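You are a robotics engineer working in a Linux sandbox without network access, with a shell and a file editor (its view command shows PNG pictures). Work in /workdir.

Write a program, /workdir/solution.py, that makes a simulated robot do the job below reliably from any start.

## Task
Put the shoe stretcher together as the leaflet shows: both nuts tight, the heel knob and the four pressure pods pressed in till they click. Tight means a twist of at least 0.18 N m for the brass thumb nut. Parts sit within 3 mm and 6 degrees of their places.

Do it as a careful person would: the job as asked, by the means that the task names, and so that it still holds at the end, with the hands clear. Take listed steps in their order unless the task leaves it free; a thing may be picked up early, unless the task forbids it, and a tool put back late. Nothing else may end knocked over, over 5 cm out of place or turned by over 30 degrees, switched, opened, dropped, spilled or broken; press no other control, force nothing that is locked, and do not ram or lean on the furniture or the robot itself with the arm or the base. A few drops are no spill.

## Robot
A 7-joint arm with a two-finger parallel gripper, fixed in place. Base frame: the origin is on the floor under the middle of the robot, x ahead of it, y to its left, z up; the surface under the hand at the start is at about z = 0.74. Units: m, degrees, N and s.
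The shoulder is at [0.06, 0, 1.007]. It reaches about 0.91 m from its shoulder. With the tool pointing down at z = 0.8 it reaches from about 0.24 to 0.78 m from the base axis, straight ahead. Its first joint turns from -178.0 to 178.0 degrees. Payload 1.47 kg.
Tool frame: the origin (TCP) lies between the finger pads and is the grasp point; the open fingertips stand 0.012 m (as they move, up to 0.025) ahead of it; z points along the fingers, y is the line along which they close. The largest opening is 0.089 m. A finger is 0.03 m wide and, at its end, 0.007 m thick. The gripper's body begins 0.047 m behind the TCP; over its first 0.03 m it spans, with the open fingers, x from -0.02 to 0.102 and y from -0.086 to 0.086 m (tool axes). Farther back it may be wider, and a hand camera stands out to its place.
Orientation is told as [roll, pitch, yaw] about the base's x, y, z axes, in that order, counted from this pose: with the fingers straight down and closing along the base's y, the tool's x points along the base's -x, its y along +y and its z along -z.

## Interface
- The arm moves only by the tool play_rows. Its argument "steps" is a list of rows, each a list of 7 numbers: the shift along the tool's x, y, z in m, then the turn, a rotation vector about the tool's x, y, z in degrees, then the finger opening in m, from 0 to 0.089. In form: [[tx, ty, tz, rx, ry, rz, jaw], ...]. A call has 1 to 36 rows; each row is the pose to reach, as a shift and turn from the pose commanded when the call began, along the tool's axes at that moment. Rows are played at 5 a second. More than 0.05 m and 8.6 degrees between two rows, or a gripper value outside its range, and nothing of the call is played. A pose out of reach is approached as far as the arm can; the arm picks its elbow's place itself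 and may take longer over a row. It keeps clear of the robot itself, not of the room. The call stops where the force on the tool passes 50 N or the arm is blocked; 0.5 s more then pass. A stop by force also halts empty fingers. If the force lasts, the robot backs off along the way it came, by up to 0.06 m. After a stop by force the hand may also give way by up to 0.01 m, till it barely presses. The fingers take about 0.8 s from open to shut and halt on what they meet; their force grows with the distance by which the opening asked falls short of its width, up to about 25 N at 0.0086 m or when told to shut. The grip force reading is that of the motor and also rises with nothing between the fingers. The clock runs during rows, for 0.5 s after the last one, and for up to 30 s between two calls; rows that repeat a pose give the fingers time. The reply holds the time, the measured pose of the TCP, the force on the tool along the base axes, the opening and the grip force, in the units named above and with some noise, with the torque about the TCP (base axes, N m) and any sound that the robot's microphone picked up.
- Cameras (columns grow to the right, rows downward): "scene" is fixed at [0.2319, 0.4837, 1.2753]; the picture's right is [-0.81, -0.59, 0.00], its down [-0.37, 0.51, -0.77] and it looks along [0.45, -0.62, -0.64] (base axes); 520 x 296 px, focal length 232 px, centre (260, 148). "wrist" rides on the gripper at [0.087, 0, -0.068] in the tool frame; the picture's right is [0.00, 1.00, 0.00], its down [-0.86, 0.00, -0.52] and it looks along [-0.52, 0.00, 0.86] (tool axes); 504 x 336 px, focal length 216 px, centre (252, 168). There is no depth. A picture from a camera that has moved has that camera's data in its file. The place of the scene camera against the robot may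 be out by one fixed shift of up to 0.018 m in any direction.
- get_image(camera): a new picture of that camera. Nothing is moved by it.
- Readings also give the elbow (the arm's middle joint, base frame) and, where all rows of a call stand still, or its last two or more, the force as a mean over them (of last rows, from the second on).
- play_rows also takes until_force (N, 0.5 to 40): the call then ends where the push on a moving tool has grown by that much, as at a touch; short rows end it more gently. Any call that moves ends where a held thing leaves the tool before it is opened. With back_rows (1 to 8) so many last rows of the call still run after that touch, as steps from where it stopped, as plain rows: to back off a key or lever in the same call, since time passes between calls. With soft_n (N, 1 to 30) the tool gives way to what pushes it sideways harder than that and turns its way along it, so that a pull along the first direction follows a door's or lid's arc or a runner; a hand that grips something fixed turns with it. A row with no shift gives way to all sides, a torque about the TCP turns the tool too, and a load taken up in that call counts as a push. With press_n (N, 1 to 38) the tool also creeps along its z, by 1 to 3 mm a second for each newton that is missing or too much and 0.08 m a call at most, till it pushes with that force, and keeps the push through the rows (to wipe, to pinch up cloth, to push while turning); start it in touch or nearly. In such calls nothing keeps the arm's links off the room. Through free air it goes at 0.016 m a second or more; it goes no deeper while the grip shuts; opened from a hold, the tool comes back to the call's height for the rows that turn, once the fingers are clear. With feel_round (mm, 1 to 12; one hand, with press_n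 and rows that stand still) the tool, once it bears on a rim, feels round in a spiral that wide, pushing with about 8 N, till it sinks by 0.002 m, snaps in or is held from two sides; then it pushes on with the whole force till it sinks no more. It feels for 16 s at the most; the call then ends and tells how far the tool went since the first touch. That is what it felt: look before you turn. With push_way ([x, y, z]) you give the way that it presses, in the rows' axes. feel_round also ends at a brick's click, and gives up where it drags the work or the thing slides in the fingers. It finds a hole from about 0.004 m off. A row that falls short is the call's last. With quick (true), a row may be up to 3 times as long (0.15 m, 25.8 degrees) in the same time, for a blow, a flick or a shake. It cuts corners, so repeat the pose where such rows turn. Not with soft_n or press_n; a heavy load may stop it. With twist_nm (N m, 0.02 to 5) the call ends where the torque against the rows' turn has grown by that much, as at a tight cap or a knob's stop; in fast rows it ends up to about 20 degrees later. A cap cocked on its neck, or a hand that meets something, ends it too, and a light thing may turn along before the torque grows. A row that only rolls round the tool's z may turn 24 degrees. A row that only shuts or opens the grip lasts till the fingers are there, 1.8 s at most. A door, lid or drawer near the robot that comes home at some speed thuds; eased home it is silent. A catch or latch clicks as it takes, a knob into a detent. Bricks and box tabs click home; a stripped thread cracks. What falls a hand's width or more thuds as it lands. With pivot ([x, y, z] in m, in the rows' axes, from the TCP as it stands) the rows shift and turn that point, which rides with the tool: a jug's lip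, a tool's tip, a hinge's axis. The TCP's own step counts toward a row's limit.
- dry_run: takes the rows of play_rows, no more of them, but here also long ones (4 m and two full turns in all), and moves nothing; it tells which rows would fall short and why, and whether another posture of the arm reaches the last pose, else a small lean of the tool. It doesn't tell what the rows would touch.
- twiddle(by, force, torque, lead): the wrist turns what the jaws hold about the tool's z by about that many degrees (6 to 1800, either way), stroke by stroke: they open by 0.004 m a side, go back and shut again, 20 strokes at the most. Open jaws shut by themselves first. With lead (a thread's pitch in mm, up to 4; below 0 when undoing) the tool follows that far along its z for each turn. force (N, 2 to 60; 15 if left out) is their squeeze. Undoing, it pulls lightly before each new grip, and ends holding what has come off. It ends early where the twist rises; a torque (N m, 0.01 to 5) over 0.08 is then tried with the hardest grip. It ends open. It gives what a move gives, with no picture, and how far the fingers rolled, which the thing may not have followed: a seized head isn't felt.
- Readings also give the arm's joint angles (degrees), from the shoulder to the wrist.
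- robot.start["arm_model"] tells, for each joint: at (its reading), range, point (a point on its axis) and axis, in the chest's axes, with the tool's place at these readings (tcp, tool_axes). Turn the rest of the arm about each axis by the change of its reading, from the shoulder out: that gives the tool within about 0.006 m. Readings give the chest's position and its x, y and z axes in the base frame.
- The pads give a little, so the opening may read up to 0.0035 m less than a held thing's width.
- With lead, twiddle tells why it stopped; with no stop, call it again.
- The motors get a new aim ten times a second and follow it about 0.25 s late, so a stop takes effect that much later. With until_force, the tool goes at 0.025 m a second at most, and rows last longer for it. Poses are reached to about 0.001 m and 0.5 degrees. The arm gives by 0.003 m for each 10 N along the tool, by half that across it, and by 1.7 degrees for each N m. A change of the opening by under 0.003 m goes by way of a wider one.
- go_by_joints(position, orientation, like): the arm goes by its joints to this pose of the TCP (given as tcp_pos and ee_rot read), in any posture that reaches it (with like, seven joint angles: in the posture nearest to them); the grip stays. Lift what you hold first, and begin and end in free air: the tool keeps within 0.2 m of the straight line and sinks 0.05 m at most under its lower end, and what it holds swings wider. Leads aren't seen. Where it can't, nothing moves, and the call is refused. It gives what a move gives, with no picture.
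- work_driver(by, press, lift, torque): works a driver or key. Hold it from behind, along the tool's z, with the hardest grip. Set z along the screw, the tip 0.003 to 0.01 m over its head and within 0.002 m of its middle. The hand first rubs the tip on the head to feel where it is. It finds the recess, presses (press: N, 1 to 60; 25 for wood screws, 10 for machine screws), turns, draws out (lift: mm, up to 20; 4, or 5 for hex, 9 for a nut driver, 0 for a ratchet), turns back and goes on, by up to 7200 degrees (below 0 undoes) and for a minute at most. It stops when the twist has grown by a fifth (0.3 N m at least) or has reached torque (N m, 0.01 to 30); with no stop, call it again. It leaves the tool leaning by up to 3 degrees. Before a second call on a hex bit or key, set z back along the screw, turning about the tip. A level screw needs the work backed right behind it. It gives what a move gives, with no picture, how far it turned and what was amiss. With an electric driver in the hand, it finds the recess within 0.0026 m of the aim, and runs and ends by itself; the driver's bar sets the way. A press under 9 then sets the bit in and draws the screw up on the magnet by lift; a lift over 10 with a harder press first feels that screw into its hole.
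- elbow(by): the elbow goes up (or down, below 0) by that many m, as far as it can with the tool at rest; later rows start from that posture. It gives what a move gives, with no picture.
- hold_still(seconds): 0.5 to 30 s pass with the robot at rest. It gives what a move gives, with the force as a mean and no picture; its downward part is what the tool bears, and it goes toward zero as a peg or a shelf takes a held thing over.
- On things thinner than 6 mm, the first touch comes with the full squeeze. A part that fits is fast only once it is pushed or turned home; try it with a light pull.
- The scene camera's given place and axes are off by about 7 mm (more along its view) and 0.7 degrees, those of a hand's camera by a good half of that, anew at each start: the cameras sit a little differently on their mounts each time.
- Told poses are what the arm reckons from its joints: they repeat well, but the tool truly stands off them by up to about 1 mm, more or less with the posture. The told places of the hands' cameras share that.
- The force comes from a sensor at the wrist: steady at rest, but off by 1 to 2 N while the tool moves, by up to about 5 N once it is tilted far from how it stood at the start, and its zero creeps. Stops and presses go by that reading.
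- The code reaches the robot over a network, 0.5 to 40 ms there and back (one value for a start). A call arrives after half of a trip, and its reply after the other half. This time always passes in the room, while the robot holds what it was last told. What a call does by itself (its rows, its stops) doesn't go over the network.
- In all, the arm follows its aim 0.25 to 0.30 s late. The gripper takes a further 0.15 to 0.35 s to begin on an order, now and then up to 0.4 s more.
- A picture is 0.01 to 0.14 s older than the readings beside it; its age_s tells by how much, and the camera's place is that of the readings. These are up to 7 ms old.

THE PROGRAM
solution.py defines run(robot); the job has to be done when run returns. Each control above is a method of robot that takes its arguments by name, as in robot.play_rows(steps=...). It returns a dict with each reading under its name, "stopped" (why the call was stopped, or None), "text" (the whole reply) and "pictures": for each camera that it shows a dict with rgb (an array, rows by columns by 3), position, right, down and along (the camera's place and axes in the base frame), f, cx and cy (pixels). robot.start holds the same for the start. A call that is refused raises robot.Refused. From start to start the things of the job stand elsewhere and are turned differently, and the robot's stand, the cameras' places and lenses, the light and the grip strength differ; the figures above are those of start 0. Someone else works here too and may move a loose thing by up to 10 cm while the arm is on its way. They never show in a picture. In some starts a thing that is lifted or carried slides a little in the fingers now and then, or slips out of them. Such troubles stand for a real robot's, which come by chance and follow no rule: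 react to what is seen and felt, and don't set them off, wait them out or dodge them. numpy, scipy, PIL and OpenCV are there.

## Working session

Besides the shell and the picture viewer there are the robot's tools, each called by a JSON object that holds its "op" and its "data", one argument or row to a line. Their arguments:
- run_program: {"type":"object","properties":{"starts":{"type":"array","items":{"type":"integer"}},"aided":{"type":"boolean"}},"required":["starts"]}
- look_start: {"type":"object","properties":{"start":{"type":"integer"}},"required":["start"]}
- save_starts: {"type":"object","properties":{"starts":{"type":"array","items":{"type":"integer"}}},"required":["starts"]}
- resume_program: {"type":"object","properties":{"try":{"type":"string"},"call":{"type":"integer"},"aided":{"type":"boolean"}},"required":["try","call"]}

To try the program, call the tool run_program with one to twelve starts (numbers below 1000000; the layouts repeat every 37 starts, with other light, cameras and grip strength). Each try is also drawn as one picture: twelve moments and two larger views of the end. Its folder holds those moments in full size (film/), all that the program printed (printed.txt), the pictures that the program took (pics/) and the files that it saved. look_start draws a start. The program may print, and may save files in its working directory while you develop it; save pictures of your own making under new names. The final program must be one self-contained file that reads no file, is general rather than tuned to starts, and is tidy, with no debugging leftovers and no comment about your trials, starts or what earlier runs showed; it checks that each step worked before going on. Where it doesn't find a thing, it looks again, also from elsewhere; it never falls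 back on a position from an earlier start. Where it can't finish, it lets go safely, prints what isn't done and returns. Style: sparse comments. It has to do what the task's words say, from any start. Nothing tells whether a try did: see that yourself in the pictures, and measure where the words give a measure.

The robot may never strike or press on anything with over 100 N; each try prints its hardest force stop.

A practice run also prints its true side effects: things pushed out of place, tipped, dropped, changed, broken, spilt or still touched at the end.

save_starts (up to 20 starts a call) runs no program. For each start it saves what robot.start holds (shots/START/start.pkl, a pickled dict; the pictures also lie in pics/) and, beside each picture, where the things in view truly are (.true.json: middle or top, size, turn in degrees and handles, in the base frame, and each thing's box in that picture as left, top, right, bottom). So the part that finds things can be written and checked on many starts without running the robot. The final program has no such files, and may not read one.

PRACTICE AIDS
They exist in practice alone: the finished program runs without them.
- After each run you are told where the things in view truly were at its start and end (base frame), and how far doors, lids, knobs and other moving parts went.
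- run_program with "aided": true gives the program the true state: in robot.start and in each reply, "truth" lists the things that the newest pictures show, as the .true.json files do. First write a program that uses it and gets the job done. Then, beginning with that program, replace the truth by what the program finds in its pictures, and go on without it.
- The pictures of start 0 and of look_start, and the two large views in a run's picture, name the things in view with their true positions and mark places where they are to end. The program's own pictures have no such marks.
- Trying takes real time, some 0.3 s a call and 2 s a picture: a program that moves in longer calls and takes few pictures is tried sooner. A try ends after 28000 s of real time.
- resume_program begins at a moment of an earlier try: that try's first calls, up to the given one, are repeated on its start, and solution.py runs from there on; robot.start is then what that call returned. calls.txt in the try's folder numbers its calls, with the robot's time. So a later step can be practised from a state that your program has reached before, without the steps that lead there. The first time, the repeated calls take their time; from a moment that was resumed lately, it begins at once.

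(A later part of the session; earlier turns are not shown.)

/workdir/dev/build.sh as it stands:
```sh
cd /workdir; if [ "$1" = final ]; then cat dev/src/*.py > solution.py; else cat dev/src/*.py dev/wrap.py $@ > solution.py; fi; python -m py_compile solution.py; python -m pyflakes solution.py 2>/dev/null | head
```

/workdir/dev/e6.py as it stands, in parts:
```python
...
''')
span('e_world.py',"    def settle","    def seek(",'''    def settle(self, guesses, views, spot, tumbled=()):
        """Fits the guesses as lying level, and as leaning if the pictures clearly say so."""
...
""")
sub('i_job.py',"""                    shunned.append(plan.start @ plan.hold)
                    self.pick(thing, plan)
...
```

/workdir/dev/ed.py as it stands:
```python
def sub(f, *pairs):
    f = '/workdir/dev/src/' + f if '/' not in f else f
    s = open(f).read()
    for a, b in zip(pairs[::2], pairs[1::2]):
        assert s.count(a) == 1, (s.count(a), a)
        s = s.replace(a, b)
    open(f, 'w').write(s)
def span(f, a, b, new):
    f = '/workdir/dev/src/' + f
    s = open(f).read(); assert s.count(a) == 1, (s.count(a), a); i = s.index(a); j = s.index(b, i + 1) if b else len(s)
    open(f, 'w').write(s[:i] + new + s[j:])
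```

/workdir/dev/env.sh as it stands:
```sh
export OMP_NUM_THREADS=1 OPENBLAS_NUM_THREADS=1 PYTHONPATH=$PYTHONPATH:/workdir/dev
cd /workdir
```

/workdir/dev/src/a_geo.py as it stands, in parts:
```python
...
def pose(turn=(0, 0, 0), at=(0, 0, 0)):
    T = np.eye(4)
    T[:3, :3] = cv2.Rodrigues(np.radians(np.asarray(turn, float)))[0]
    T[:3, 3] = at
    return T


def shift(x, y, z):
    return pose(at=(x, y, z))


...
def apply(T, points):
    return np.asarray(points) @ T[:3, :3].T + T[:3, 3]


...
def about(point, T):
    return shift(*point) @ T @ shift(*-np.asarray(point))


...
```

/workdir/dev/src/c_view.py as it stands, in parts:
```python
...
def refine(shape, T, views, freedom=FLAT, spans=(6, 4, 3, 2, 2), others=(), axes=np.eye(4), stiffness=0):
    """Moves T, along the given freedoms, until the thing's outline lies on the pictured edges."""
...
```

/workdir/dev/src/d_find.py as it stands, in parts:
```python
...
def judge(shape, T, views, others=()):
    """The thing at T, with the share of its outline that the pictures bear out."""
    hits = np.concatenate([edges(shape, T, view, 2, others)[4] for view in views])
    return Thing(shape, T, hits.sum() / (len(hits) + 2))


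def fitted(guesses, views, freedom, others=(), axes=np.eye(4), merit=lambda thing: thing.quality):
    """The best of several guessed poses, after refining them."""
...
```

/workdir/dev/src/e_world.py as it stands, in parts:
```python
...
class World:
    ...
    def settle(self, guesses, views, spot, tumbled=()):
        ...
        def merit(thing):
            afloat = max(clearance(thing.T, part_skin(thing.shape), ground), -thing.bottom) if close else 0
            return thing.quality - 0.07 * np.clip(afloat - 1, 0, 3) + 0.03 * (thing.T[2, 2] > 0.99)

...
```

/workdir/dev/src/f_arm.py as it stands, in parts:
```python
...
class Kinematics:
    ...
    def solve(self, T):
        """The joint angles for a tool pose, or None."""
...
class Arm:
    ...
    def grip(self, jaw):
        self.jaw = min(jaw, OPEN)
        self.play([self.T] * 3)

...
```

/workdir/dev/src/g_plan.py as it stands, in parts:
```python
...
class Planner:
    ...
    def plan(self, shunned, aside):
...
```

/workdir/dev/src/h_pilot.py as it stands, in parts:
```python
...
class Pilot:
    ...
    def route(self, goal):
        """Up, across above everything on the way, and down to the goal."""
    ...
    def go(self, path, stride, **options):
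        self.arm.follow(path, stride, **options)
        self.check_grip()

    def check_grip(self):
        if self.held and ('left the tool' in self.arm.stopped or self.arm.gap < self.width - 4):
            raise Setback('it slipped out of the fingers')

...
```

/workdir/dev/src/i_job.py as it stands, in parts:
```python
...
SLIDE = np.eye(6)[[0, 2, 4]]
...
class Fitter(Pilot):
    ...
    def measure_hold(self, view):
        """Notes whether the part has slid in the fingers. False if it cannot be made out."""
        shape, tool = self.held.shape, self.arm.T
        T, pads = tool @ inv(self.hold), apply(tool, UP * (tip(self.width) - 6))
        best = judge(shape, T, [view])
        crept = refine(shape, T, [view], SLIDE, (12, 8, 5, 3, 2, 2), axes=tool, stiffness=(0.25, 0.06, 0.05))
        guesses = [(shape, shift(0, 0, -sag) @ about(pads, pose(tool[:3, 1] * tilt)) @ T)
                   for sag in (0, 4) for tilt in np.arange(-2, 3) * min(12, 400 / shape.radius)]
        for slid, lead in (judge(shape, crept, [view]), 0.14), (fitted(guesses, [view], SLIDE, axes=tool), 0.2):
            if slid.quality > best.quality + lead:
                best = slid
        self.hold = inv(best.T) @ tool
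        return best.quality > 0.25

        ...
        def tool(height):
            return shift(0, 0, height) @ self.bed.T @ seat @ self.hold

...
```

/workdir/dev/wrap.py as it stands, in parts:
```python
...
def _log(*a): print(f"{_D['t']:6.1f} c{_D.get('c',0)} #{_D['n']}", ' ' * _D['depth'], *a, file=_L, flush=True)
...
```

```bash
cd /workdir; sed -n 3,30p runs/015_start16/log.txt | grep -v track_bed | cut -c1-170; echo; sed -n 74,82p runs/015_start1/log.txt | cut -c1-170; sed -n 114,115p runs/015_start1/log.txt | cut -c1-170; echo; sed -n 72,94p runs/015_start19/log.txt | cut -c1-130; sed -n 186,197p runs/015_start19/log.txt | cut -c1-150
```

```text
  45.8 c28 #14  bring ======== wedge
  74.2 c34 #17    inspect -> [519. 111.  14.] 170 wedge [519. 111.  14.] t0 q0.71  
  74.2 c34 #17   find -> [518.8 111.4  13.5] yaw 174.6 tilt 0.0 q0.71 TRUE d[-0.8  0.6 -0.5] yaw 175.0 tilt 0 
  74.2 c34 #17   plan -> w16 (0, 0)>(0, 0) at [-0.   0.  20.5] g29,29 SEAT 
  90.7 c43 #19   pick -> gap 16.4 off [ 1.1 -0.2 -0.6] [ 0.3 -0.1  0.2] 
  94.6 c44 #19     ~ [407.1 -49.7  63. ] g0.0 stopped in row 15: the held thing left the tool 
  94.6 c44 #19   recover 
  95.7 c45 #19    release at [74.3  0.3 29.6] yaw 0.0 tilt 0.1 F[ 0.3  0.9 -0.1]
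 104.2 c53 #22   inspect -> [407. -51.   0.] 260 wedge [476. -10.  16.] t77 q0.62  
 109.5 c59 #25    inspect -> [476. -10.  16.] 170 wedge [476. -10.  17.] t106 q0.88  
 109.5 c59 #25   find -> [475.6 -10.   16.8] yaw 141.0 tilt 106.5 q0.88 TRUE d[-0.6  1.   0.2] yaw 141.0 tilt 106 
 109.5 c59 #25   plan -> w40 (72, 17)>(-35, 0) at [-8.6  0.  26.1] g53,53 regrasp [530.   80.   13.5] yaw -60.0 tilt 0.0 
 125.0 c68 #27   pick -> gap 40.2 off [ 0.4 -0.2  2.1] [-0.2 -0.3  0.1] 
 130.8 c70 #28   measure_hold -> True q0.79 TRUE d[1.7 1.2 1.1] yaw -61.0 tilt 0 
 133.7 c71 #28   release at [ 193.  -134.3   -0.3] yaw -155.6 tilt 0.3 F[0.  0.3 0.1]
 141.6 c79 #31    inspect -> [530.  80.  13.] 170 wedge [532.  81.  14.] t0 q0.77  
 141.6 c79 #31   find -> [532.2  80.6  13.5] yaw -60.4 tilt 0.0 q0.77 TRUE d[-1.2  0.4 -0.5] yaw -60.0 tilt 0 
 141.6 c79 #31   plan -> w16 (0, 0)>(0, 0) at [ 0.   0.  20.5] g29,29 SEAT 
 155.5 c88 #33   pick -> gap 16.4 off [ 0.6 -0.2  0.4] [ 0.2 -0.5 -0. ] 
 161.3 c90 #34   measure_hold -> True q0.49 TRUE d[-0.1 -0.5  0.4] yaw 96.0 tilt 0 
 167.9 c95 #34     ~ [408.  -50.6  49.1] g16.4 stopped in row 8: touch 
 167.9 c95 #34   release at [75.1 -0.3 14.7] yaw 0.0 tilt 0.4 F[ 0.2  0.2 -0.3]
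 174.3 c101 #36   misfit -> [ 0.6 -0.8] TRUE d[-0.7  0.3  0.3] yaw 96.0 tilt 0 
 174.3 c101 #36  bring ======== spindle

 349.2 c206 #66    inspect -> [526. 230.   5.] 170 thumb nut [575. 271.   5.] t0 q0.90; thumb nut [526. 230.   5.] t0 q0.83  
 349.2 c206 #66   find -> [525.9 229.7   5.4] yaw 1.2 tilt 0.0 q0.83 TRUE d[ 0.1 -0.7 -0.4] yaw -101.0 tilt 0 
 349.2 c206 #66   plan -> w26 (0, 0)>(0, 0) at [-0. -0. 22.] g39,39 SEAT 
 361.8 c214 #67    !! pick Setback the fingers did not close on it
 361.8 c214 #67   recover 
 367.8 c221 #70    inspect -> [526. 230.   5.] 170 thumb nut [575. 271.   5.] t0 q0.90; thumb nut [543. 287.   5.] t0 q0.76  
 372.9 c227 #73    inspect -> [543. 287.   5.] 170 thumb nut [543. 288.   5.] t0 q0.78; thumb nut [575. 271.   5.] t0 q0.73  [5.7s]
 372.9 c227 #73   find -> [542.9 287.8   5.4] yaw -3.4 tilt 0.0 q0.78 TRUE d[ 0.1 -0.8 -0.4] yaw -71.0 tilt 0 [6.4s]
 372.9 c227 #73   plan -> w26 (0, 0)>(0, 0) at [ 0.  0. 22.] g39,39 SEAT 
 816.8 c311 #93    inspect -> [668. 431.  11.] 170 heel knob [668. 432.  22.] t180 q0.75  [4.5s]
 816.8 c311 #93   find -> [668.  431.9  21.8] yaw 178.9 tilt 180.0 q0.75 TRUE d[  0.   -0.9 -10.8] yaw -49.0 tilt 0 [4.5s]

 335.6 c214 #67   pick -> gap 25.6 off [-0.6 -0.2  0.3] [-0.   0.1 -0. ] 
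 337.9 c215 #67     ~ [587.1 278.9  67.5] g0.0 stopped in row 8: the held thing left the tool 
 337.9 c215 #67   recover 
 339.0 c216 #67    release at [-115.1 -108.1   39.6] yaw -102.3 tilt 0.4 F[-0.3  0.2  0.1]
 347.8 c224 #70   inspect -> [588. 276.   0.] 260 heel knob [673. 353.  11.] t0 q0.74; orange pod [638. 144.  10.] t0 q0.87; thumb
 347.8 c224 #70   sits wedge
 351.5 c228 #72     track_bed -> True [-0.1  0. ] -0.01 
 351.5 c228 #72    misfit -> [ 0.8 -0.6] TRUE d[ 0.5 -0.2  0.1] yaw 131.0 tilt 0 
 351.5 c228 #72   sits spindle
 357.9 c232 #74     track_bed -> True [-0.   0.3] 0.01 
 357.9 c232 #74    misfit -> [1.1 0.7] TRUE d[ 0.2 -1.2 -0.7] yaw 131.0 tilt 11 
 357.9 c232 #74   sits heel block
 363.4 c236 #76     track_bed -> True [ 0.  -0.2] -0.03 
 363.4 c236 #76    misfit -> [ 0.6 -0.4] TRUE d[ 0.8 -0.4 -0.1] yaw 130.0 tilt 0 
 363.4 c236 #76   sits left toe block
 366.9 c240 #78     track_bed -> True [0.1 0.1] 0.06 
 366.9 c240 #78    misfit -> [ 0.5 -0.3] TRUE d[ 0.6 -0.8  0.3] yaw 131.0 tilt 0 
 366.9 c240 #78   sits right toe block
 372.3 c244 #80     track_bed -> True [-0.   0.2] -0.03 
 372.3 c244 #80    misfit -> [ 0.2 -0.1] TRUE d[ 1.  -0.8  0.1] yaw 131.0 tilt 0 
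 372.3 c244 #80   sits link
 376.6 c248 #82     track_bed -> True [-0.2 -0. ] 0.05 
 376.6 c248 #82    misfit -> [ 0.2 -0.5] TRUE d[1.  0.1 1. ] yaw -49.0 tilt 0 
1013.6 c484 #145   find -> [790.  290.5  10.5] yaw -2.1 tilt 0.0 q0.95 TRUE d[-0.  -1.5 -0.5] yaw -35.0 tilt 0 
1013.6 c484 #145   plan -> w16 (15, 0)>(15, 0) at [ 3.6  0.  23.4] g29,29 SEAT 
1025.9 c493 #147   pick -> gap 15.5 off [ 0.8 -0.2 -0.4] [ 0.1 -0.   0. ] 
1031.5 c495 #148   measure_hold -> True q0.06 SLID q0.37 [ 0.1 -0.   2.2] [ 0.  -0.5 -0. ] TRUE d[-0.3 -1.  -2.4] yaw -22.0 tilt 0 
1031.5 c495 #148   track_bed -> True [ 0.3 -0.2] -0.15 
1037.9 c500 #148   release at [105.8 -20.3  46.3] yaw 90.1 tilt 0.2 F[1.2 2.5 0.6]
1044.2 c506 #150    track_bed -> True [0.1 0.2] 0.13 
1044.2 c506 #150   misfit -> [0.3 0.7] TRUE d[ 1.2 -0.3  0.8] yaw -13.0 tilt 0 
1049.5 c509 #150     ~ [376.5 385.7  88.9] g0.0 stopped in row 5: touch {'heard': 'snap'}
1051.6 c510 #150   press -> (12,) {'rows': 8} [376.7 386.4  88.1] tip 63.8 F[-3.7 -4.5 11.5] 
1056.1 c515 #152    track_bed -> True [-0.2  0.1] -0.06 
1056.1 c515 #152   misfit -> [ 0.2 -0.6] TRUE d[ 0.5 -0.1  1.1] yaw -13.0 tilt 0 
```

```bash
cd /workdir; . dev/env.sh; cat > dev/e7.py <<'E'
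from ed import *
sub('e_world.py',"-thing.bottom) if close else 0","-thing.bottom) * (close and not shiny)")
span('i_job.py',"        best = judge(shape, T, [view])\n","        self.hold = inv(best.T) @ tool",'''        crept = refine(shape, T, [view], SLIDE, (12, 8, 5, 3, 2, 2), axes=tool, stiffness=(0.25, 0.06, 0.05))
        guesses = [(shape, shift(0, 0, -sag) @ about(pads, pose(tool[:3, 1] * tilt)) @ T)
                   for sag in (0, 4) for tilt in np.arange(-2, 3) * min(12, 400 / shape.radius)]
        best = judge(shape, T, [view])
        for slid, lead in (judge(shape, crept, [view]), 0.14), (fitted(guesses, [view], SLIDE, axes=tool), 0.28):
            if slid.quality > best.quality + lead and best.quality < 0.58:
                best = slid
''')
E
python dev/e7.py; cat > dev/x_drop.py <<'E'

# practice: let go of parts on the way, to exercise the recovery
_rng = np.random.default_rng(); _dropped = set(); _insert = Fitter.insert
def insert(self, step, plan):
    k = len(self.placed)
    if k not in _dropped:
        _dropped.add(k)
        rng = np.random.default_rng([k, int(abs(self.arm.mount[0, 3]) * 10)])
        if rng.random() < 0.6:
            goal = shift(0, 0, step.entry + 10 - step.slack) @ plan.end @ self.hold
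            path = self.route(goal); n = rng.integers(2, len(path) + 1)
            self.go(path[:n], 22)
            if rng.random() < 0.6:
                T = shift(0, 0, 35) @ self.arm.T @ pose(rng.uniform(-30, 30, 3) * [1, 0.3 if step.shape.radius > 60 else 1, 0])
                if self.kinematics.solve(T) is not None: self.go([shift(0, 0, 35) @ self.arm.T, T], 22)
            _log('DROP', step.shape.name, apply(inv(self.bed.T), self.arm.T[:3, 3]))
            self.arm.grip(min(self.arm.gap + 25, 89)); self.arm.grip(0)
            self.arm.stopped = 'left the tool'; self.check_grip()
    return _insert(self, step, plan)
Fitter.insert = insert
E
sh dev/build.sh dev/x_drop.py
```

```text
(no output)
```

{"op": "run_program", "data": {
  "starts": [14,15,17,37,38,39,40,41],
  "aided": true
}}

```text
start 14: the program ran to its end; ended at 1354 s after 600 calls; force stops 0; side effects: none; picture: runs/017_start14/film.png
truly, at the start (base frame, m): stretcher bed middle [0.379, -0.046, 0.776], turned -66.0 degrees; brass wedge middle [0.58, 0.325, 0.753], turned -52.0 degrees; screw spindle middle [0.543, -0.094, 0.76], turned -90.0 degrees; heel block middle [0.247, 0.239, 0.762], turned -8.0 degrees; hinge link middle [0.504, -0.455, 0.754], turned -118.0 degrees; left toe block middle [0.429, 0.246, 0.758], turned -68.0 degrees; right toe block middle [0.328, 0.265, 0.758], turned -99.0 degrees; brass thumb nut middle [0.567, -0.273, 0.745], turned 14.0 degrees; blue pressure pod middle [0.34, -0.289, 0.75], turned -7.0 degrees; orange pressure pod middle [0.481, -0.25, 0.75], turned -170.0 degrees; brass thumb nut middle [0.369, -0.513, 0.745], turned 38.0 degrees; blue pressure pod middle [0.429, -0.4, 0.75], turned 42.0 degrees; orange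 pressure pod middle [0.604, -0.337, 0.75], turned -57.0 degrees; pod rack middle [0.333, -0.4, 0.747], turned -90.0 degrees; link rest middle [0.504, -0.455, 0.745], turned -118.0 degrees; spindle rest middle [0.542, -0.091, 0.752], turned -90.0 degrees
truly, at the end (base frame, m): stretcher bed middle [0.379, -0.046, 0.776], turned -66.0 degrees; screw spindle middle [0.354, 0.011, 0.773], turned -66.0 degrees; heel block middle [0.337, 0.047, 0.777], turned -66.0 degrees; hinge link middle [0.389, -0.068, 0.794], turned -67.0 degrees; left toe block middle [0.439, -0.109, 0.773], turned -65.0 degrees; right toe block middle [0.387, -0.132, 0.773], turned -66.0 degrees; brass thumb nut middle [0.413, -0.057, 0.803], turned 6.0 degrees; brass thumb nut middle [0.366, -0.078, 0.803], turned 28.0 degrees; heel knob middle [0.363, 0.074, 0.766], turned 139.0 degrees; spindle rest middle [0.543, -0.091, 0.752], turned -90.0 degrees
Not done: heel knob, blue pod, blue pod, orange pod, orange pod. It stopped because there is no way to grip it.
time 1353.6 pics 196 elbow 1.1358 setbacks 1

start 15: the program ran to its end; ended at 429 s after 254 calls; force stops 0; side effects: stretcher wedge on the floor; picture: runs/017_start15/film.png
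truly, at the start (base frame, m): stretcher bed middle [0.49, -0.048, 0.776], turned -90.0 degrees; brass wedge middle [0.377, 0.051, 0.753], turned 41.0 degrees; screw spindle middle [0.597, -0.048, 0.76], turned -91.0 degrees; heel block middle [0.683, 0.067, 0.762], turned -54.0 degrees; hinge link middle [0.552, -0.365, 0.754], turned -90.0 degrees; left toe block middle [0.61, 0.192, 0.758], turned -85.0 degrees; right toe block middle [0.469, 0.24, 0.758], turned -76.0 degrees; brass thumb nut middle [0.356, -0.129, 0.745], turned -7.0 degrees; blue pressure pod middle [0.613, -0.237, 0.75], turned 74.0 degrees; orange pressure pod middle [0.336, -0.255, 0.75], turned 46.0 degrees; brass thumb nut middle [0.388, -0.204, 0.745], turned -84.0 degrees; blue pressure pod middle [0.571, -0.281, 0.75], turned 176.0 degrees; orange pressure pod middle [0.519, -0.244, 0.75], turned 68.0 degrees; heel knob middle [0.682, -0.246, 0.751], turned -101.0 degrees; spindle rest middle [0.597, -0.045, 0.752], turned -91.0 degrees
truly, at the end (base frame, m): stretcher bed middle [0.49, -0.048, 0.776], turned -90.0 degrees; screw spindle middle [0.597, -0.048, 0.76], turned -91.0 degrees; heel block middle [0.683, 0.067, 0.762], turned -54.0 degrees; hinge link middle [0.552, -0.365, 0.754], turned -90.0 degrees; left toe block middle [0.61, 0.192, 0.758], turned -85.0 degrees; right toe block middle [0.469, 0.24, 0.758], turned -76.0 degrees; brass thumb nut middle [0.356, -0.129, 0.745], turned -7.0 degrees; blue pressure pod middle [0.613, -0.237, 0.75], turned 74.0 degrees; orange pressure pod middle [0.336, -0.255, 0.75], turned 46.0 degrees; brass thumb nut middle [0.388, -0.204, 0.745], turned -84.0 degrees; blue pressure pod middle [0.571, -0.281, 0.75], turned 176.0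 degrees; orange pressure pod middle [0.519, -0.244, 0.75], turned 68.0 degrees; heel knob middle [0.682, -0.246, 0.751], turned -101.0 degrees; spindle rest middle [0.597, -0.045, 0.752], turned -91.0 degrees; link rest middle [0.552, -0.365, 0.745], turned -90.0 degrees; leaflet middle [0.86, 0.022, 0.873], turned -85.0 degrees
Not done: wedge, spindle, heel block, left toe block, right toe block, link, thumb nut, thumb nut, heel knob, blue pod, blue pod, orange pod, orange pod. It stopped because it is not to be found.
time 429.4 pics 111 elbow 1.1209 setbacks 1

start 17: the program ran to its end; ended at 1840 s after 1048 calls; force stops 0; side effects: none; picture: runs/017_start17/film.png
truly, at the start (base frame, m): stretcher bed middle [0.459, -0.088, 0.776], turned -77.0 degrees; brass wedge middle [0.293, 0.24, 0.753], turned -105.0 degrees; screw spindle middle [0.599, 0.011, 0.76], turned -93.0 degrees; heel block middle [0.744, 0.291, 0.762], turned 162.0 degrees; hinge link middle [0.607, -0.292, 0.754], turned -93.0 degrees; left toe block middle [0.501, 0.252, 0.758], turned -82.0 degrees; right toe block middle [0.4, 0.293, 0.758], turned -81.0 degrees; brass thumb nut middle [0.708, -0.136, 0.745], turned -39.0 degrees; orange pressure pod middle [0.54, -0.325, 0.75], turned 67.0 degrees; brass thumb nut middle [0.315, -0.192, 0.745], turned -71.0 degrees; blue pressure pod middle [0.632, -0.408, 0.75], turned 111.0 degrees; heel knob middle [0.56, -0.371, 0.751], turned 164.0 degrees; spindle rest middle [0.599, 0.014, 0.752], turned -93.0 degrees; pod rack middle [0.383, -0.35, 0.747], turned -90.0 degrees; link rest middle [0.607, -0.292, 0.745], turned -93.0 degrees
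truly, at the end (base frame, m): stretcher bed middle [0.459, -0.088, 0.776], turned -77.0 degrees; brass wedge middle [0.475, -0.16, 0.768], turned -77.0 degrees; screw spindle middle [0.446, -0.028, 0.773], turned -77.0 degrees; heel block middle [0.437, 0.013, 0.777], turned -77.0 degrees; hinge link middle [0.463, -0.111, 0.794], turned -77.0 degrees; left toe block middle [0.505, -0.162, 0.773], turned -78.0 degrees; right toe block middle [0.449, -0.174, 0.773], turned -77.0 degrees; brass thumb nut middle [0.489, -0.106, 0.803], turned -46.0 degrees; blue pressure pod middle [0.449, -0.159, 0.794], turned 25.0 degrees; brass thumb nut middle [0.439, -0.117, 0.803], turned -84.0 degrees; blue pressure pod middle [0.499, -0.149, 0.794], turned 110.0 degrees; orange pressure pod middle [0.379, -0.272, 0.748], turned 54.0 degrees; heel knob middle [0.437, 0.01, 0.804], turned 166.0 degrees; pod rack middle [0.383, -0.35, 0.747], turned -90.0 degrees; link rest middle [0.607, -0.292, 0.745], turned -93.0 degrees; spindle rest middle [0.605, 0.016, 0.752], turned -89.0 degrees
Not done: orange pod. It stopped because there is no way to grip it.
time 1840.3 pics 344 elbow 1.0298 setbacks 2

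start 37: the program did not end by itself; ended at 17989 s after 1685 calls; force stops 0; side effects: none; picture: runs/017_start37/film.png
truly, at the start (base frame, m): stretcher bed middle [0.412, -0.139, 0.776], turned -92.0 degrees; brass wedge middle [0.559, -0.022, 0.753], turned 170.0 degrees; screw spindle middle [0.592, -0.195, 0.76], turned -91.0 degrees; heel block middle [0.592, 0.069, 0.762], turned 150.0 degrees; hinge link middle [0.447, -0.385, 0.754], turned -110.0 degrees; left toe block middle [0.45, 0.209, 0.758], turned -66.0 degrees; right toe block middle [0.327, 0.207, 0.758], turned -62.0 degrees; brass thumb nut middle [0.52, -0.369, 0.745], turned -83.0 degrees; blue pressure pod middle [0.268, -0.199, 0.75], turned -117.0 degrees; orange pressure pod middle [0.476, -0.551, 0.75], turned -98.0 degrees; brass thumb nut middle [0.654, -0.43, 0.745], turned 104.0 degrees; blue pressure pod middle [0.507, -0.317, 0.75], turned 169.0 degrees; orange pressure pod middle [0.376, -0.339, 0.75], turned 180.0 degrees; heel knob middle [0.543, -0.53, 0.751], turned -37.0 degrees; spindle rest middle [0.592, -0.191, 0.752], turned -91.0 degrees
truly, at the end (base frame, m): stretcher bed middle [0.412, -0.139, 0.776], turned -92.0 degrees; brass wedge middle [0.409, -0.213, 0.768], turned -92.0 degrees; screw spindle middle [0.413, -0.078, 0.773], turned -92.0 degrees; heel block middle [0.415, -0.037, 0.777], turned -92.0 degrees; hinge link middle [0.41, -0.163, 0.794], turned -93.0 degrees; left toe block middle [0.438, -0.222, 0.773], turned -92.0 degrees; right toe block middle [0.38, -0.221, 0.773], turned -92.0 degrees; brass thumb nut middle [0.384, -0.162, 0.803], turned -139.0 degrees; blue pressure pod middle [0.268, -0.199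, 0.75], turned -117.0 degrees; orange pressure pod middle [0.476, -0.551, 0.75], turned -98.0 degrees; brass thumb nut middle [0.437, -0.164, 0.803], turned 98.0 degrees; blue pressure pod middle [0.507, -0.317, 0.75], turned 169.0 degrees; orange pressure pod middle [0.376, -0.339, 0.75], turned 180.0 degrees; heel knob middle [0.543, -0.53, 0.751], turned -37.0 degrees; spindle rest middle [0.592, -0.192, 0.752], turned -91.0 degrees; link rest middle [0.447, -0.385, 0.745], turned -110.0 degrees

start 38: the program ran to its end; ended at 26 s after 19 calls; force stops 0; side effects: none; picture: runs/017_start38/film.png
truly, at the start (base frame, m): stretcher bed middle [0.269, 0.422, 0.776], turned 135.0 degrees; brass wedge middle [0.172, 0.749, 0.753], turned 121.0 degrees; screw spindle middle [0.361, 0.538, 0.76], turned -54.0 degrees; heel block middle [0.024, 0.49, 0.762], turned 29.0 degrees; hinge link middle [0.596, 0.38, 0.754], turned -66.0 degrees; left toe block middle [0.105, 0.628, 0.758], turned -61.0 degrees; right toe block middle [0.044, 0.572, 0.758], turned -41.0 degrees; brass thumb nut middle [0.575, 0.271, 0.745], turned 104.0 degrees; blue pressure pod middle [0.648, 0.09, 0.75], turned 108.0 degrees; orange pressure pod middle [0.533, 0.322, 0.75], turned -163.0 degrees; brass thumb nut middle [0.526, 0.229, 0.745], turned -101.0 degrees; blue pressure pod middle [0.271, 0.237, 0.75], turned 27.0 degrees; heel knob middle [0.668, 0.431, 0.751], turned -49.0 degrees; link rest middle [0.596, 0.38, 0.745], turned -66.0 degrees; pod rack middle [0.483, 0.13, 0.747], turned -45.0 degrees; spindle rest middle [0.359, 0.54, 0.752], turned -54.0 degrees
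truly, at the end (base frame, m): stretcher bed middle [0.269, 0.422, 0.776], turned 135.0 degrees; brass wedge middle [0.172, 0.749, 0.753], turned 121.0 degrees; screw spindle middle [0.361, 0.538, 0.76], turned -54.0 degrees; heel block middle [0.024, 0.49, 0.762], turned 29.0 degrees; hinge link middle [0.596, 0.38, 0.754], turned -66.0 degrees; left toe block middle [0.105, 0.628, 0.758], turned -61.0 degrees; right toe block middle [0.044, 0.572, 0.758], turned -41.0 degrees; brass thumb nut middle [0.575, 0.271, 0.745], turned 104.0 degrees; brass thumb nut middle [0.526, 0.229, 0.745], turned -101.0 degrees; blue pressure pod middle [0.271, 0.237, 0.75], turned 27.0 degrees
Not done: wedge, spindle, heel block, left toe block, right toe block, link, thumb nut, thumb nut, heel knob, blue pod, blue pod, orange pod, orange pod. It stopped because the arm did not get there.
time 26.1 pics 6 elbow 1.2989 setbacks 1

start 39: the program ran to its end; ended at 1261 s after 662 calls; force stops 0; side effects: none; picture: runs/017_start39/film.png
truly, at the start (base frame, m): stretcher bed middle [0.466, 0.001, 0.776], turned -89.0 degrees; brass wedge middle [0.576, 0.138, 0.753], turned -177.0 degrees; screw spindle middle [0.633, -0.079, 0.76], turned -97.0 degrees; heel block middle [0.709, 0.388, 0.762], turned -163.0 degrees; hinge link middle [0.607, -0.275, 0.754], turned -75.0 degrees; left toe block middle [0.582, 0.336, 0.758], turned -97.0 degrees; right toe block middle [0.479, 0.328, 0.758], turned -65.0 degrees; brass thumb nut middle [0.437, -0.438, 0.745], turned 103.0 degrees; orange pressure pod middle [0.466, -0.205, 0.75], turned 139.0 degrees; brass thumb nut middle [0.599, -0.352, 0.745], turned 21.0 degrees; blue pressure pod middle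 [0.337, -0.414, 0.75], turned -63.0 degrees; orange pressure pod middle [0.321, 0.012, 0.75], turned -3.0 degrees; heel knob middle [0.351, 0.103, 0.751], turned 171.0 degrees; spindle rest middle [0.633, -0.076, 0.752], turned -97.0 degrees; pod rack middle [0.383, -0.3, 0.747], turned -90.0 degrees; link rest middle [0.607, -0.275, 0.745], turned -75.0 degrees
truly, at the end (base frame, m): stretcher bed middle [0.466, 0.001, 0.776], turned -89.0 degrees; brass wedge middle [0.468, -0.074, 0.768], turned -89.0 degrees; screw spindle middle [0.464, 0.063, 0.773], turned -88.0 degrees; heel block middle [0.463, 0.103, 0.777], turned -89.0 degrees; hinge link middle [0.466, -0.023, 0.794], turned -88.0 degrees; left toe block middle [0.497, -0.081, 0.773], turned -88.0 degrees; right toe block middle [0.438, -0.082, 0.773], turned -90.0 degrees; brass thumb nut middle [0.44, -0.024, 0.803], turned 109.0 degrees; blue pressure pod middle [0.293, -0.038, 0.75], turned 53.0 degrees; orange pressure pod middle [0.466, -0.205, 0.75], turned 139.0 degrees; brass thumb nut middle [0.492, -0.022, 0.803], turned -96.0 degrees; blue pressure pod middle [0.337, -0.414, 0.75], turned -63.0 degrees; orange pressure pod middle [0.321, 0.012, 0.75], turned -3.0 degrees; heel knob middle [0.384, 0.098, 0.75], turned 79.0 degrees; spindle rest middle [0.635, -0.076, 0.752], turned -97.0 degrees; pod rack middle [0.383, -0.3, 0.747], turned -90.0 degrees
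Not done: heel knob, blue pod, blue pod, orange pod, orange pod. It stopped because there is no way to grip it.
time 1260.6 pics 219 elbow 1.003 setbacks 1

start 40: the program ran to its end; ended at 366 s after 253 calls; force stops 0; side effects: none; picture: runs/017_start40/film.png
truly, at the start (base frame, m): stretcher bed middle [0.455, -0.14, 0.776], turned -90.0 degrees; brass wedge middle [0.608, -0.155, 0.753], turned -77.0 degrees; screw spindle middle [0.555, -0.203, 0.76], turned -93.0 degrees; heel block middle [0.604, 0.012, 0.762], turned -28.0 degrees; hinge link middle [0.604, -0.411, 0.754], turned -66.0 degrees; left toe block middle [0.49, 0.207, 0.758], turned -74.0 degrees; right toe block middle [0.327, 0.153, 0.758], turned -69.0 degrees; brass thumb nut middle [0.341, -0.21, 0.745], turned -37.0 degrees; blue pressure pod middle [0.327, -0.037, 0.75], turned -142.0 degrees; orange pressure pod middle [0.632, -0.236, 0.75], turned 154.0 degrees; brass thumb nut middle [0.343, -0.269, 0.745], turned 17.0 degrees; blue pressure pod middle [0.539, -0.524, 0.75], turned -66.0 degrees; orange pressure pod middle [0.255, -0.626, 0.75], turned -118.0 degrees; heel knob middle [0.509, -0.412, 0.751], turned 55.0 degrees; spindle rest middle [0.555, -0.2, 0.752], turned -93.0 degrees; link rest middle [0.604, -0.411, 0.745], turned -66.0 degrees
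truly, at the end (base frame, m): stretcher bed middle [0.455, -0.14, 0.776], turned -90.0 degrees; brass wedge middle [0.455, -0.215, 0.768], turned -90.0 degrees; screw spindle middle [0.529, -0.174, 0.749], turned -91.0 degrees; heel block middle [0.604, 0.012, 0.762], turned -28.0 degrees; hinge link middle [0.604, -0.411, 0.754], turned -66.0 degrees; left toe block middle [0.49, 0.207, 0.758], turned -74.0 degrees; right toe block middle [0.327, 0.153, 0.758], turned -69.0 degrees; brass thumb nut middle [0.341, -0.21, 0.745], turned -37.0 degrees; blue pressure pod middle [0.327, -0.037, 0.75], turned -142.0 degrees; orange pressure pod middle [0.632, -0.236, 0.75], turned 154.0 degrees; brass thumb nut middle [0.343, -0.269, 0.745], turned 17.0 degrees; blue pressure pod middle [0.539, -0.524, 0.75], turned -66.0 degrees; orange pressure pod middle [0.255, -0.626, 0.75], turned -118.0 degrees; heel knob middle [0.509, -0.412, 0.751], turned 55.0 degrees; spindle rest middle [0.556, -0.2, 0.752], turned -93.0 degrees; leaflet middle [0.826, -0.228, 0.873], turned -103.0 degrees
Not done: spindle, heel block, left toe block, right toe block, link, thumb nut, thumb nut, heel knob, blue pod, blue pod, orange pod, orange pod. It stopped because there is no way to grip it.
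time 366.4 pics 97 elbow 1.1819 setbacks 2

start 41: the program ran to its end; ended at 1470 s after 700 calls; force stops 0; side effects: none; picture: runs/017_start41/film.png
truly, at the start (base frame, m): stretcher bed middle [0.431, 0.063, 0.776], turned -87.0 degrees; brass wedge middle [0.536, 0.263, 0.753], turned 48.0 degrees; screw spindle middle [0.616, 0.045, 0.76], turned -75.0 degrees; heel block middle [0.565, 0.346, 0.762], turned 0.0 degrees; hinge link middle [0.605, -0.222, 0.754], turned -58.0 degrees; left toe block middle [0.465, 0.417, 0.758], turned -71.0 degrees; right toe block middle [0.332, 0.354, 0.758], turned -104.0 degrees; brass thumb nut middle [0.307, -0.262, 0.745], turned -175.0 degrees; blue pressure pod middle [0.465, -0.226, 0.75], turned 101.0 degrees; orange pressure pod middle [0.702, 0.026, 0.75], turned 144.0 degrees; brass thumb nut middle [0.516, -0.213, 0.745], turned -87.0 degrees; orange pressure pod middle [0.341, -0.083, 0.75], turned 99.0 degrees; spindle rest middle [0.614, 0.048, 0.752], turned -75.0 degrees
truly, at the end (base frame, m): stretcher bed middle [0.431, 0.063, 0.776], turned -87.0 degrees; brass wedge middle [0.435, -0.011, 0.768], turned -87.0 degrees; screw spindle middle [0.428, 0.125, 0.773], turned -87.0 degrees; heel block middle [0.426, 0.166, 0.777], turned -87.0 degrees; hinge link middle [0.605, -0.222, 0.754], turned -58.0 degrees; left toe block middle [0.68, 0.259, 0.758], turned -120.0 degrees; right toe block middle [0.332, 0.353, 0.758], turned -104.0 degrees; brass thumb nut middle [0.307, -0.262, 0.745], turned -175.0 degrees; brass thumb nut middle [0.516, -0.213, 0.745], turned -87.0 degrees; orange pressure pod middle [0.341, -0.083, 0.75], turned 99.0 degrees; spindle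 rest middle [0.619, 0.049, 0.752], turned -75.0 degrees; leaflet middle [0.848, -0.027, 0.873], turned -93.0 degrees
Not done: left toe block, right toe block, link, thumb nut, thumb nut, heel knob, blue pod, blue pod, orange pod, orange pod. It stopped because it slipped out of the fingers.
time 1470.3 pics 225 elbow 1.053 setbacks 5
```

```bash
cd /workdir; ls runs | tail -30; wc -l dev/src/*; cat dev/env.sh; cat dev/build.sh
```

```text
014_start11
014_start12
014_start3
014_start4
014_start5
014_start6
014_start7
014_start8
014_start9
015_start1
015_start13
015_start14
015_start15
015_start16
015_start17
015_start18
015_start19
015_start5
015_start6
015_start7
015_start9
016_start9
017_start14
017_start15
017_start17
017_start37
017_start38
017_start39
017_start40
017_start41
  107 dev/src/a_geo.py
  140 dev/src/b_shapes.py
  195 dev/src/c_view.py
  112 dev/src/d_find.py
  233 dev/src/e_world.py
  169 dev/src/f_arm.py
  136 dev/src/g_plan.py
  172 dev/src/h_pilot.py
  318 dev/src/i_job.py
 1582 total
export OMP_NUM_THREADS=1 OPENBLAS_NUM_THREADS=1 PYTHONPATH=$PYTHONPATH:/workdir/dev
cd /workdir
cd /workdir; if [ "$1" = final ]; then cat dev/src/*.py > solution.py; else cat dev/src/*.py dev/wrap.py $@ > solution.py; fi; python -m py_compile solution.py; python -m pyflakes solution.py 2>/dev/null | head
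```

```bash
cd /workdir; cat dev/src/i_job*
```

```text
# ---------------------------------------------------------------- the job

# seat: the part's pose on the bed; entry: how far above it the part first engages;
# slack: how far above it the fingers let go; crown: where on the part to press it down
Step = namedtuple('Step', 'shape seat entry slack crown')
STEPS = [Step(WEDGE, shift(75, 0, 15), 5.5, 0, (12, 0, 27)),
         Step(SPINDLE, shift(-61.7, 0, 33), 13, 2, (-18, 0, 3.7)),
         Step(HEEL, shift(-100, 0, 15), 22, 1, (0, 0, 45)),
         Step(LEFT_TOE, shift(24, 26, 15), 56.5, 12, (26, 0, 36)),
         Step(RIGHT_TOE, shift(24, -26, 15), 56.5, 12, (26, 0, 36)),
         Step(LINK, shift(24, 0, 51) @ rz(90), 20.5, 7, (0, 0, 7)),
         *(Step(NUT, shift(24, y, 58), 13.5, 6.5, None) for y in (26, -26)),
         Step(KNOB, shift(-100, 0, 52), PEG, 3.2, (0, 0, 22.8)),
         *(Step(BLUE, shift(68, y, 43), PEG, 3.2, (0, 0, 21)) for y in (26, -26)),
         *(Step(ORANGE, shift(106, y, 43), PEG, 3.2, (0, 0, 21)) for y in (20, -20))]
PLUGS = (KNOB, BLUE, ORANGE)
SLIDE = np.eye(6)[[0, 2, 4]]


class Dislodged(Exception):
    """The part of the step with this number has been knocked off its seat."""


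class Fitter(Pilot):
    def __init__(self, robot):
        super().__init__(robot)
        self.placed, self.doubted = [], set()

    def pick(self, thing, plan):
        arm, tool = self.arm, plan.start @ plan.hold
        arm.jaw = plan.gap
        self.travel(backed(tool, LIFT))
        arm.await_fingers()
        others = self.world.before(thing.middle, thing)
        again = fitted([(thing.shape, plan.start)], [arm.look()], FLAT, others)
        if again.quality < 0.35 or norm(again.middle - thing.middle) > 3.5 + thing.shape.radius / 100:
            raise Setback('it is no longer where it was')
        self.go([tool], 4, until_force=4)
        if arm.stopped:
            if apart(arm.T, tool) > 3:
                raise Setback('the fingers met something')
            tool = shift(0, 0, arm.T[2, 3] + 1 - tool[2, 3]) @ tool
            self.go([tool], 4)
        arm.settle(tool)
        arm.grip(0)
        if abs(arm.gap - plan.width) > 4:
            arm.grip(plan.gap)
            raise Setback('the fingers did not close on it')
        gripped = fitted([(thing.shape, plan.start)], [arm.look()], FLAT[:2], others)
        self.held, self.width = thing, arm.gap
        self.hold = inv(gripped.T if gripped.quality > 0.4 else plan.start) @ arm.T
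        self.go([shift(0, 0, 15) @ arm.T], 5, until_force=6)
        if arm.stopped:
            self.go([tool], 5)
            if thing.shape is NUT:
                arm.twiddle(-1)
            self.release(plan.gap)
            raise Setback('it is stuck')

    def measure_hold(self, view):
        """Notes whether the part has slid in the fingers. False if it cannot be made out."""
        shape, tool = self.held.shape, self.arm.T
        T, pads = tool @ inv(self.hold), apply(tool, UP * (tip(self.width) - 6))
        crept = refine(shape, T, [view], SLIDE, (12, 8, 5, 3, 2, 2), axes=tool, stiffness=(0.25, 0.06, 0.05))
        guesses = [(shape, shift(0, 0, -sag) @ about(pads, pose(tool[:3, 1] * tilt)) @ T)
                   for sag in (0, 4) for tilt in np.arange(-2, 3) * min(12, 400 / shape.radius)]
        best = judge(shape, T, [view])
        for slid, lead in (judge(shape, crept, [view]), 0.14), (fitted(guesses, [view], SLIDE, axes=tool), 0.28):
            if slid.quality > best.quality + lead and best.quality < 0.58:
                best = slid
        self.hold = inv(best.T) @ tool
        return best.quality > 0.25

    def release(self, gap):
        self.held.T = self.arm.T @ inv(self.hold)
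        self.held = None
        self.arm.grip(gap)
        self.go([backed(self.arm.T, LIFT)], 12)

    def insert(self, step, plan):
        arm, seat = self.arm, inv(self.bed.T) @ shift(0, 0, -step.slack) @ plan.end

        def tool(height):
            return shift(0, 0, height) @ self.bed.T @ seat @ self.hold

        def short():
            return arm.T[2, 3] - tool(step.slack)[2, 3] > 1.8

        for _ in range(3):
            self.travel(tool(step.entry + 10))
            arm.heard = ''
            view = arm.look()
            if not self.measure_hold(view) or not self.track_bed([view]):
                raise Setback('it or the bed cannot be made out')
            self.go([tool(step.entry + 10), tool(step.entry + 3)], 4)
            arm.settle(tool(step.entry + 3))
            self.go([tool(step.slack - 0.5)], 1.5, until_force=3)
            if short() and step.shape is not SPINDLE:
                self.go([tool(step.slack - 0.5)], 1.5, until_force=4)
                if short():
                    arm.press(8, feel_round=3)
                    self.check_grip()
                    upright = self.bed.T @ seat
                    upright[:3, 3] = (arm.T @ inv(self.hold))[:3, 3] + UP * 0.5
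                    self.go([upright @ self.hold], 2)
            if not short():
                return self.release(plan.end_gap)
            self.go([shift(0, 0, tool(step.entry + 10)[2, 3] - arm.T[2, 3]) @ arm.T], 4)
        raise Setback('it does not go in')

    def lay_down(self, place, gap):
        """Sets the held part on the table."""
        self.travel(shift(0, 0, 20) @ place @ self.hold)
        self.measure_hold(self.arm.look())
        tool = place @ self.hold
        room = apply(tool, hand_skin(int(gap)))[:, 2].min()
        self.go([shift(0, 0, 12) @ tool, shift(0, 0, max(-0.5, 0.5 - room)) @ tool], 2, until_force=2.5)
        self.release(gap)

    def upright_at(self, point, gap):
        """A pose with the fingertips at the point, pointing down, with room for the hand."""
        relief, now = self.world.relief(), bearing(self.arm.T[:3, 0])
        poses = [shift(*point + UP * tip(gap)) @ rz(now + turn) @ DOWN for turn in sorted(range(-180, 180, 15), key=abs)]
        solved = [(T, self.kinematics.solve(T)) for T in poses]
        usable = [T for T, joints in solved if joints is not None and abs(joints[6] - self.arm.joints[6]) < 185]
        if not usable:
            raise Setback('the bed is out of reach')
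        return max(usable, key=lambda T: min(clearance(T, hand_skin(gap), cv2.dilate(relief, disc(1))), -3) // 3)

    def push_down(self, thing, step, force):
        """Presses on the part with the shut fingertips."""
        arm = self.arm
        crown = apply(self.bed.T @ step.seat, step.crown)
        proud = thing.middle[2] - apply(self.bed.T @ step.seat, step.shape.middle)[2]
        tool, arm.jaw = self.upright_at(crown + UP * max(proud, 0), 0), 0
        self.travel(shift(0, 0, 15) @ tool)
        arm.await_fingers()
        self.go([shift(0, 0, 3) @ tool], 4, until_force=4)
        self.go([shift(0, 0, -max(proud, 0) - 1) @ tool], 1.5, until_force=3)
        arm.press(force, rows=8)
        self.go([shift(0, 0, 25) @ arm.T], 10)

    def tighten(self, thing, step):
        """Runs the nut down its stud; True once it takes the twist."""
        arm, stud = self.arm, (self.bed.T @ step.seat)[:3, 3]
        tool, arm.jaw = self.upright_at(stud + UP * np.clip(thing.middle[2] - stud[2] - 3, 2.5, 9), 26), 38
        self.travel(shift(0, 0, 20) @ tool)
        arm.await_fingers()
        self.go([tool], 3, until_force=4)
        arm.settle(tool)
        for _ in range(6):
            arm.twiddle()
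            if arm.stopped:
                break
        tight = 'torque asked' in arm.stopped
        arm.grip(38)
        self.go([shift(0, 0, 30) @ arm.T], 10)
        return tight

    def misfit(self, thing, step):
        """Looks at a part that was put on; how far it is beside its seat, and how far above."""
        shape = step.shape
        views = self.views_of(apply(self.bed.T @ step.seat, shape.middle), shape.sight, 2)
        if not self.track_bed(views):
            self.refind_bed()
        seat = self.bed.T @ step.seat
        turns = (0, -3, 3) if shape.radius > 60 else (0,)
        guesses = [(shape, shift(0, 0, z) @ seat @ about(X * shape.points[:, 0].min(), rz(turn)))
                   for z in {0, min(step.slack, 7)} for turn in turns]
        found = fitted(guesses, views, LEVEL, [(t.shape, t.T) for t in self.placed if t is not thing])
        for earlier in self.placed:
            others = [(t.shape, t.T) for t in [*self.placed, thing] if t is not earlier]
            hits = np.concatenate([edges(earlier.shape, earlier.T, view, 2, others)[4] for view in views])
            if len(hits) > 40 and hits.mean() < 0.4:
                self.doubted.add(earlier)
        if found.quality < 0.35:
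            return np.inf, np.inf
        thing.T = found.T
        points = [shape.middle] if shape in (NUT, *PLUGS) else (shape.points + shape.middle) / 2
        off = apply(found.T, points) - apply(seat, points)
        return norm(off[:, :2], axis=1).max(), off[0, 2]

    def sits(self, number):
        """Whether the part of a finished step is still in its place."""
        thing, step = self.placed[number], STEPS[number]
        for _ in range(2):
            if max(self.misfit(thing, step)) < 3:
                thing.T = self.bed.T @ step.seat
                return True
        return False

    def audit(self):
        """Looks again at the parts in doubt, for as long as no nut holds them down."""
        doubted, self.doubted = self.doubted, set()
        if all(thing.shape is not NUT for thing in self.placed):
            for number, thing in enumerate(self.placed):
                with suppress(Setback):
                    if thing in doubted and not self.sits(number):
                        raise Dislodged(number)

    def fasten(self, thing, step):
        beside, above = self.misfit(thing, step)
        for force in (12, 22, 32):
            if beside > 2.5 or above > step.entry - 1.5:
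                break
            if step.shape is NUT:
                fast = self.tighten(thing, step)
            elif step.shape in PLUGS:
                self.push_down(thing, step, force)
                fast = 'snap' in self.arm.heard or 'click' in self.arm.heard or force > 30
            elif above > 1.5:
                self.push_down(thing, step, force)
                fast = True
            else:
                return
            beside, above = self.misfit(thing, step)
            if fast and beside < 2.5 and above < 1.5:
                return
        self.doubted.update(self.placed)
        raise Setback('it does not sit right')

    def recover(self):
        """Frees the hand after a setback; gives the place where a part left it, if one did."""
        arm, thing = self.arm, self.held
        if thing:
            thing.T = arm.T @ inv(self.hold)
            self.doubted.update(self.placed)
            arm.grip(0)
            self.width = arm.gap
            if arm.gap > 3:
                with suppress(Setback):
                    self.put_aside()
            if self.held:
                self.release(arm.gap + 10)
            self.world.things.remove(thing)
            return thing.middle * [1, 1, 0]
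        self.go([self.kinematics.drawn_in(backed(arm.T, 25))], 10)
        return None

    def put_aside(self):
        thing, gap = self.held, int(self.arm.gap) + 10
        relief = cv2.dilate(self.world.relief([thing]), disc(3))
        for spot in self.world.free_spots(thing):
            turn = rz(bearing(spot - SHOULDER) - bearing(thing.middle - SHOULDER))
            place = shift(*spot) @ thing.shape.laid(turn @ thing.T)
            tool = shift(0, 0, 20) @ place @ self.hold
            if clearance(tool, hand_skin(gap), relief) > 10 and self.kinematics.solve(tool) is not None:
                return self.lay_down(place, gap)

    def bring(self, step, aside=False):
        """Mounts the step's part, or with aside takes it off the bed. It is set down and gripped anew as need be."""
        last, shunned, lucky = apply(self.bed.T @ step.seat, step.shape.middle), [], False
        reason = 'it could not be turned the right way up'
        for _ in range(20):
            try:
                thing = self.find(step.shape, last)
                last, seat = thing.middle, self.bed.T @ step.seat
                if aside and not self.over_bed(last):
                    return thing
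                lucky = not (aside or lucky) and norm((last - apply(seat, step.shape.middle))[:2]) < 2
                if not lucky:
                    plan = Planner(self.world, self.kinematics, thing, shift(0, 0, step.slack) @ seat).plan(shunned, aside)
                    if not plan:
                        raise Setback('there is no way to grip it')
                    shunned.append(plan.start @ plan.hold)
                    self.pick(thing, plan)
                    if not plan.seats:
                        self.lay_down(plan.end, plan.end_gap)
                        shunned.pop()
                        last = thing.middle
                        continue
                    self.insert(step, plan)
                    last = thing.middle
                self.fasten(thing, step)
                thing.T, thing.mounted = self.bed.T @ step.seat, True
                return thing
            except Setback as setback:
                reason, spot = setback, self.recover()
                if spot is not None:
                    last = spot
                    with suppress(Setback):
                        self.inspect(spot, 260)
                if not aside:
                    self.audit()
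        raise Unfinished(reason)

    def assemble(self):
        """Mounts the parts in their order, going back to one that a later step has knocked off."""
        for _ in range(5):
            try:
                for number in range(len(self.placed), len(STEPS)):
                    self.placed.append(self.bring(STEPS[number]))
                    self.audit()
                return
            except Dislodged as trouble:
                first, = trouble.args
                for thing in self.placed[first:]:
                    thing.mounted = False
                del self.placed[first:]
                for step in STEPS[number:first:-1]:
                    self.bring(step, aside=True)
        raise Unfinished('it does not stay in its place')


def run(robot):
    fitter = Fitter(robot)
    try:
        fitter.get_bearings()
        fitter.assemble()
        for number, step in enumerate(STEPS[:3]):
            if not fitter.sits(number):
                print(f'The {step.shape.name} is not seen to sit in its place.')
    except (Unfinished, Setback, robot.Refused) as reason:
        left = ', '.join(step.shape.name for step in STEPS[len(fitter.placed):]) or 'the last check'
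        print(f'Not done: {left}. It stopped because {reason}.')
    with suppress(Setback, robot.Refused):
        fitter.recover()
        fitter.go([fitter.kinematics.drawn_in(shift(0, 0, 80) @ fitter.arm.T)], 25)
```

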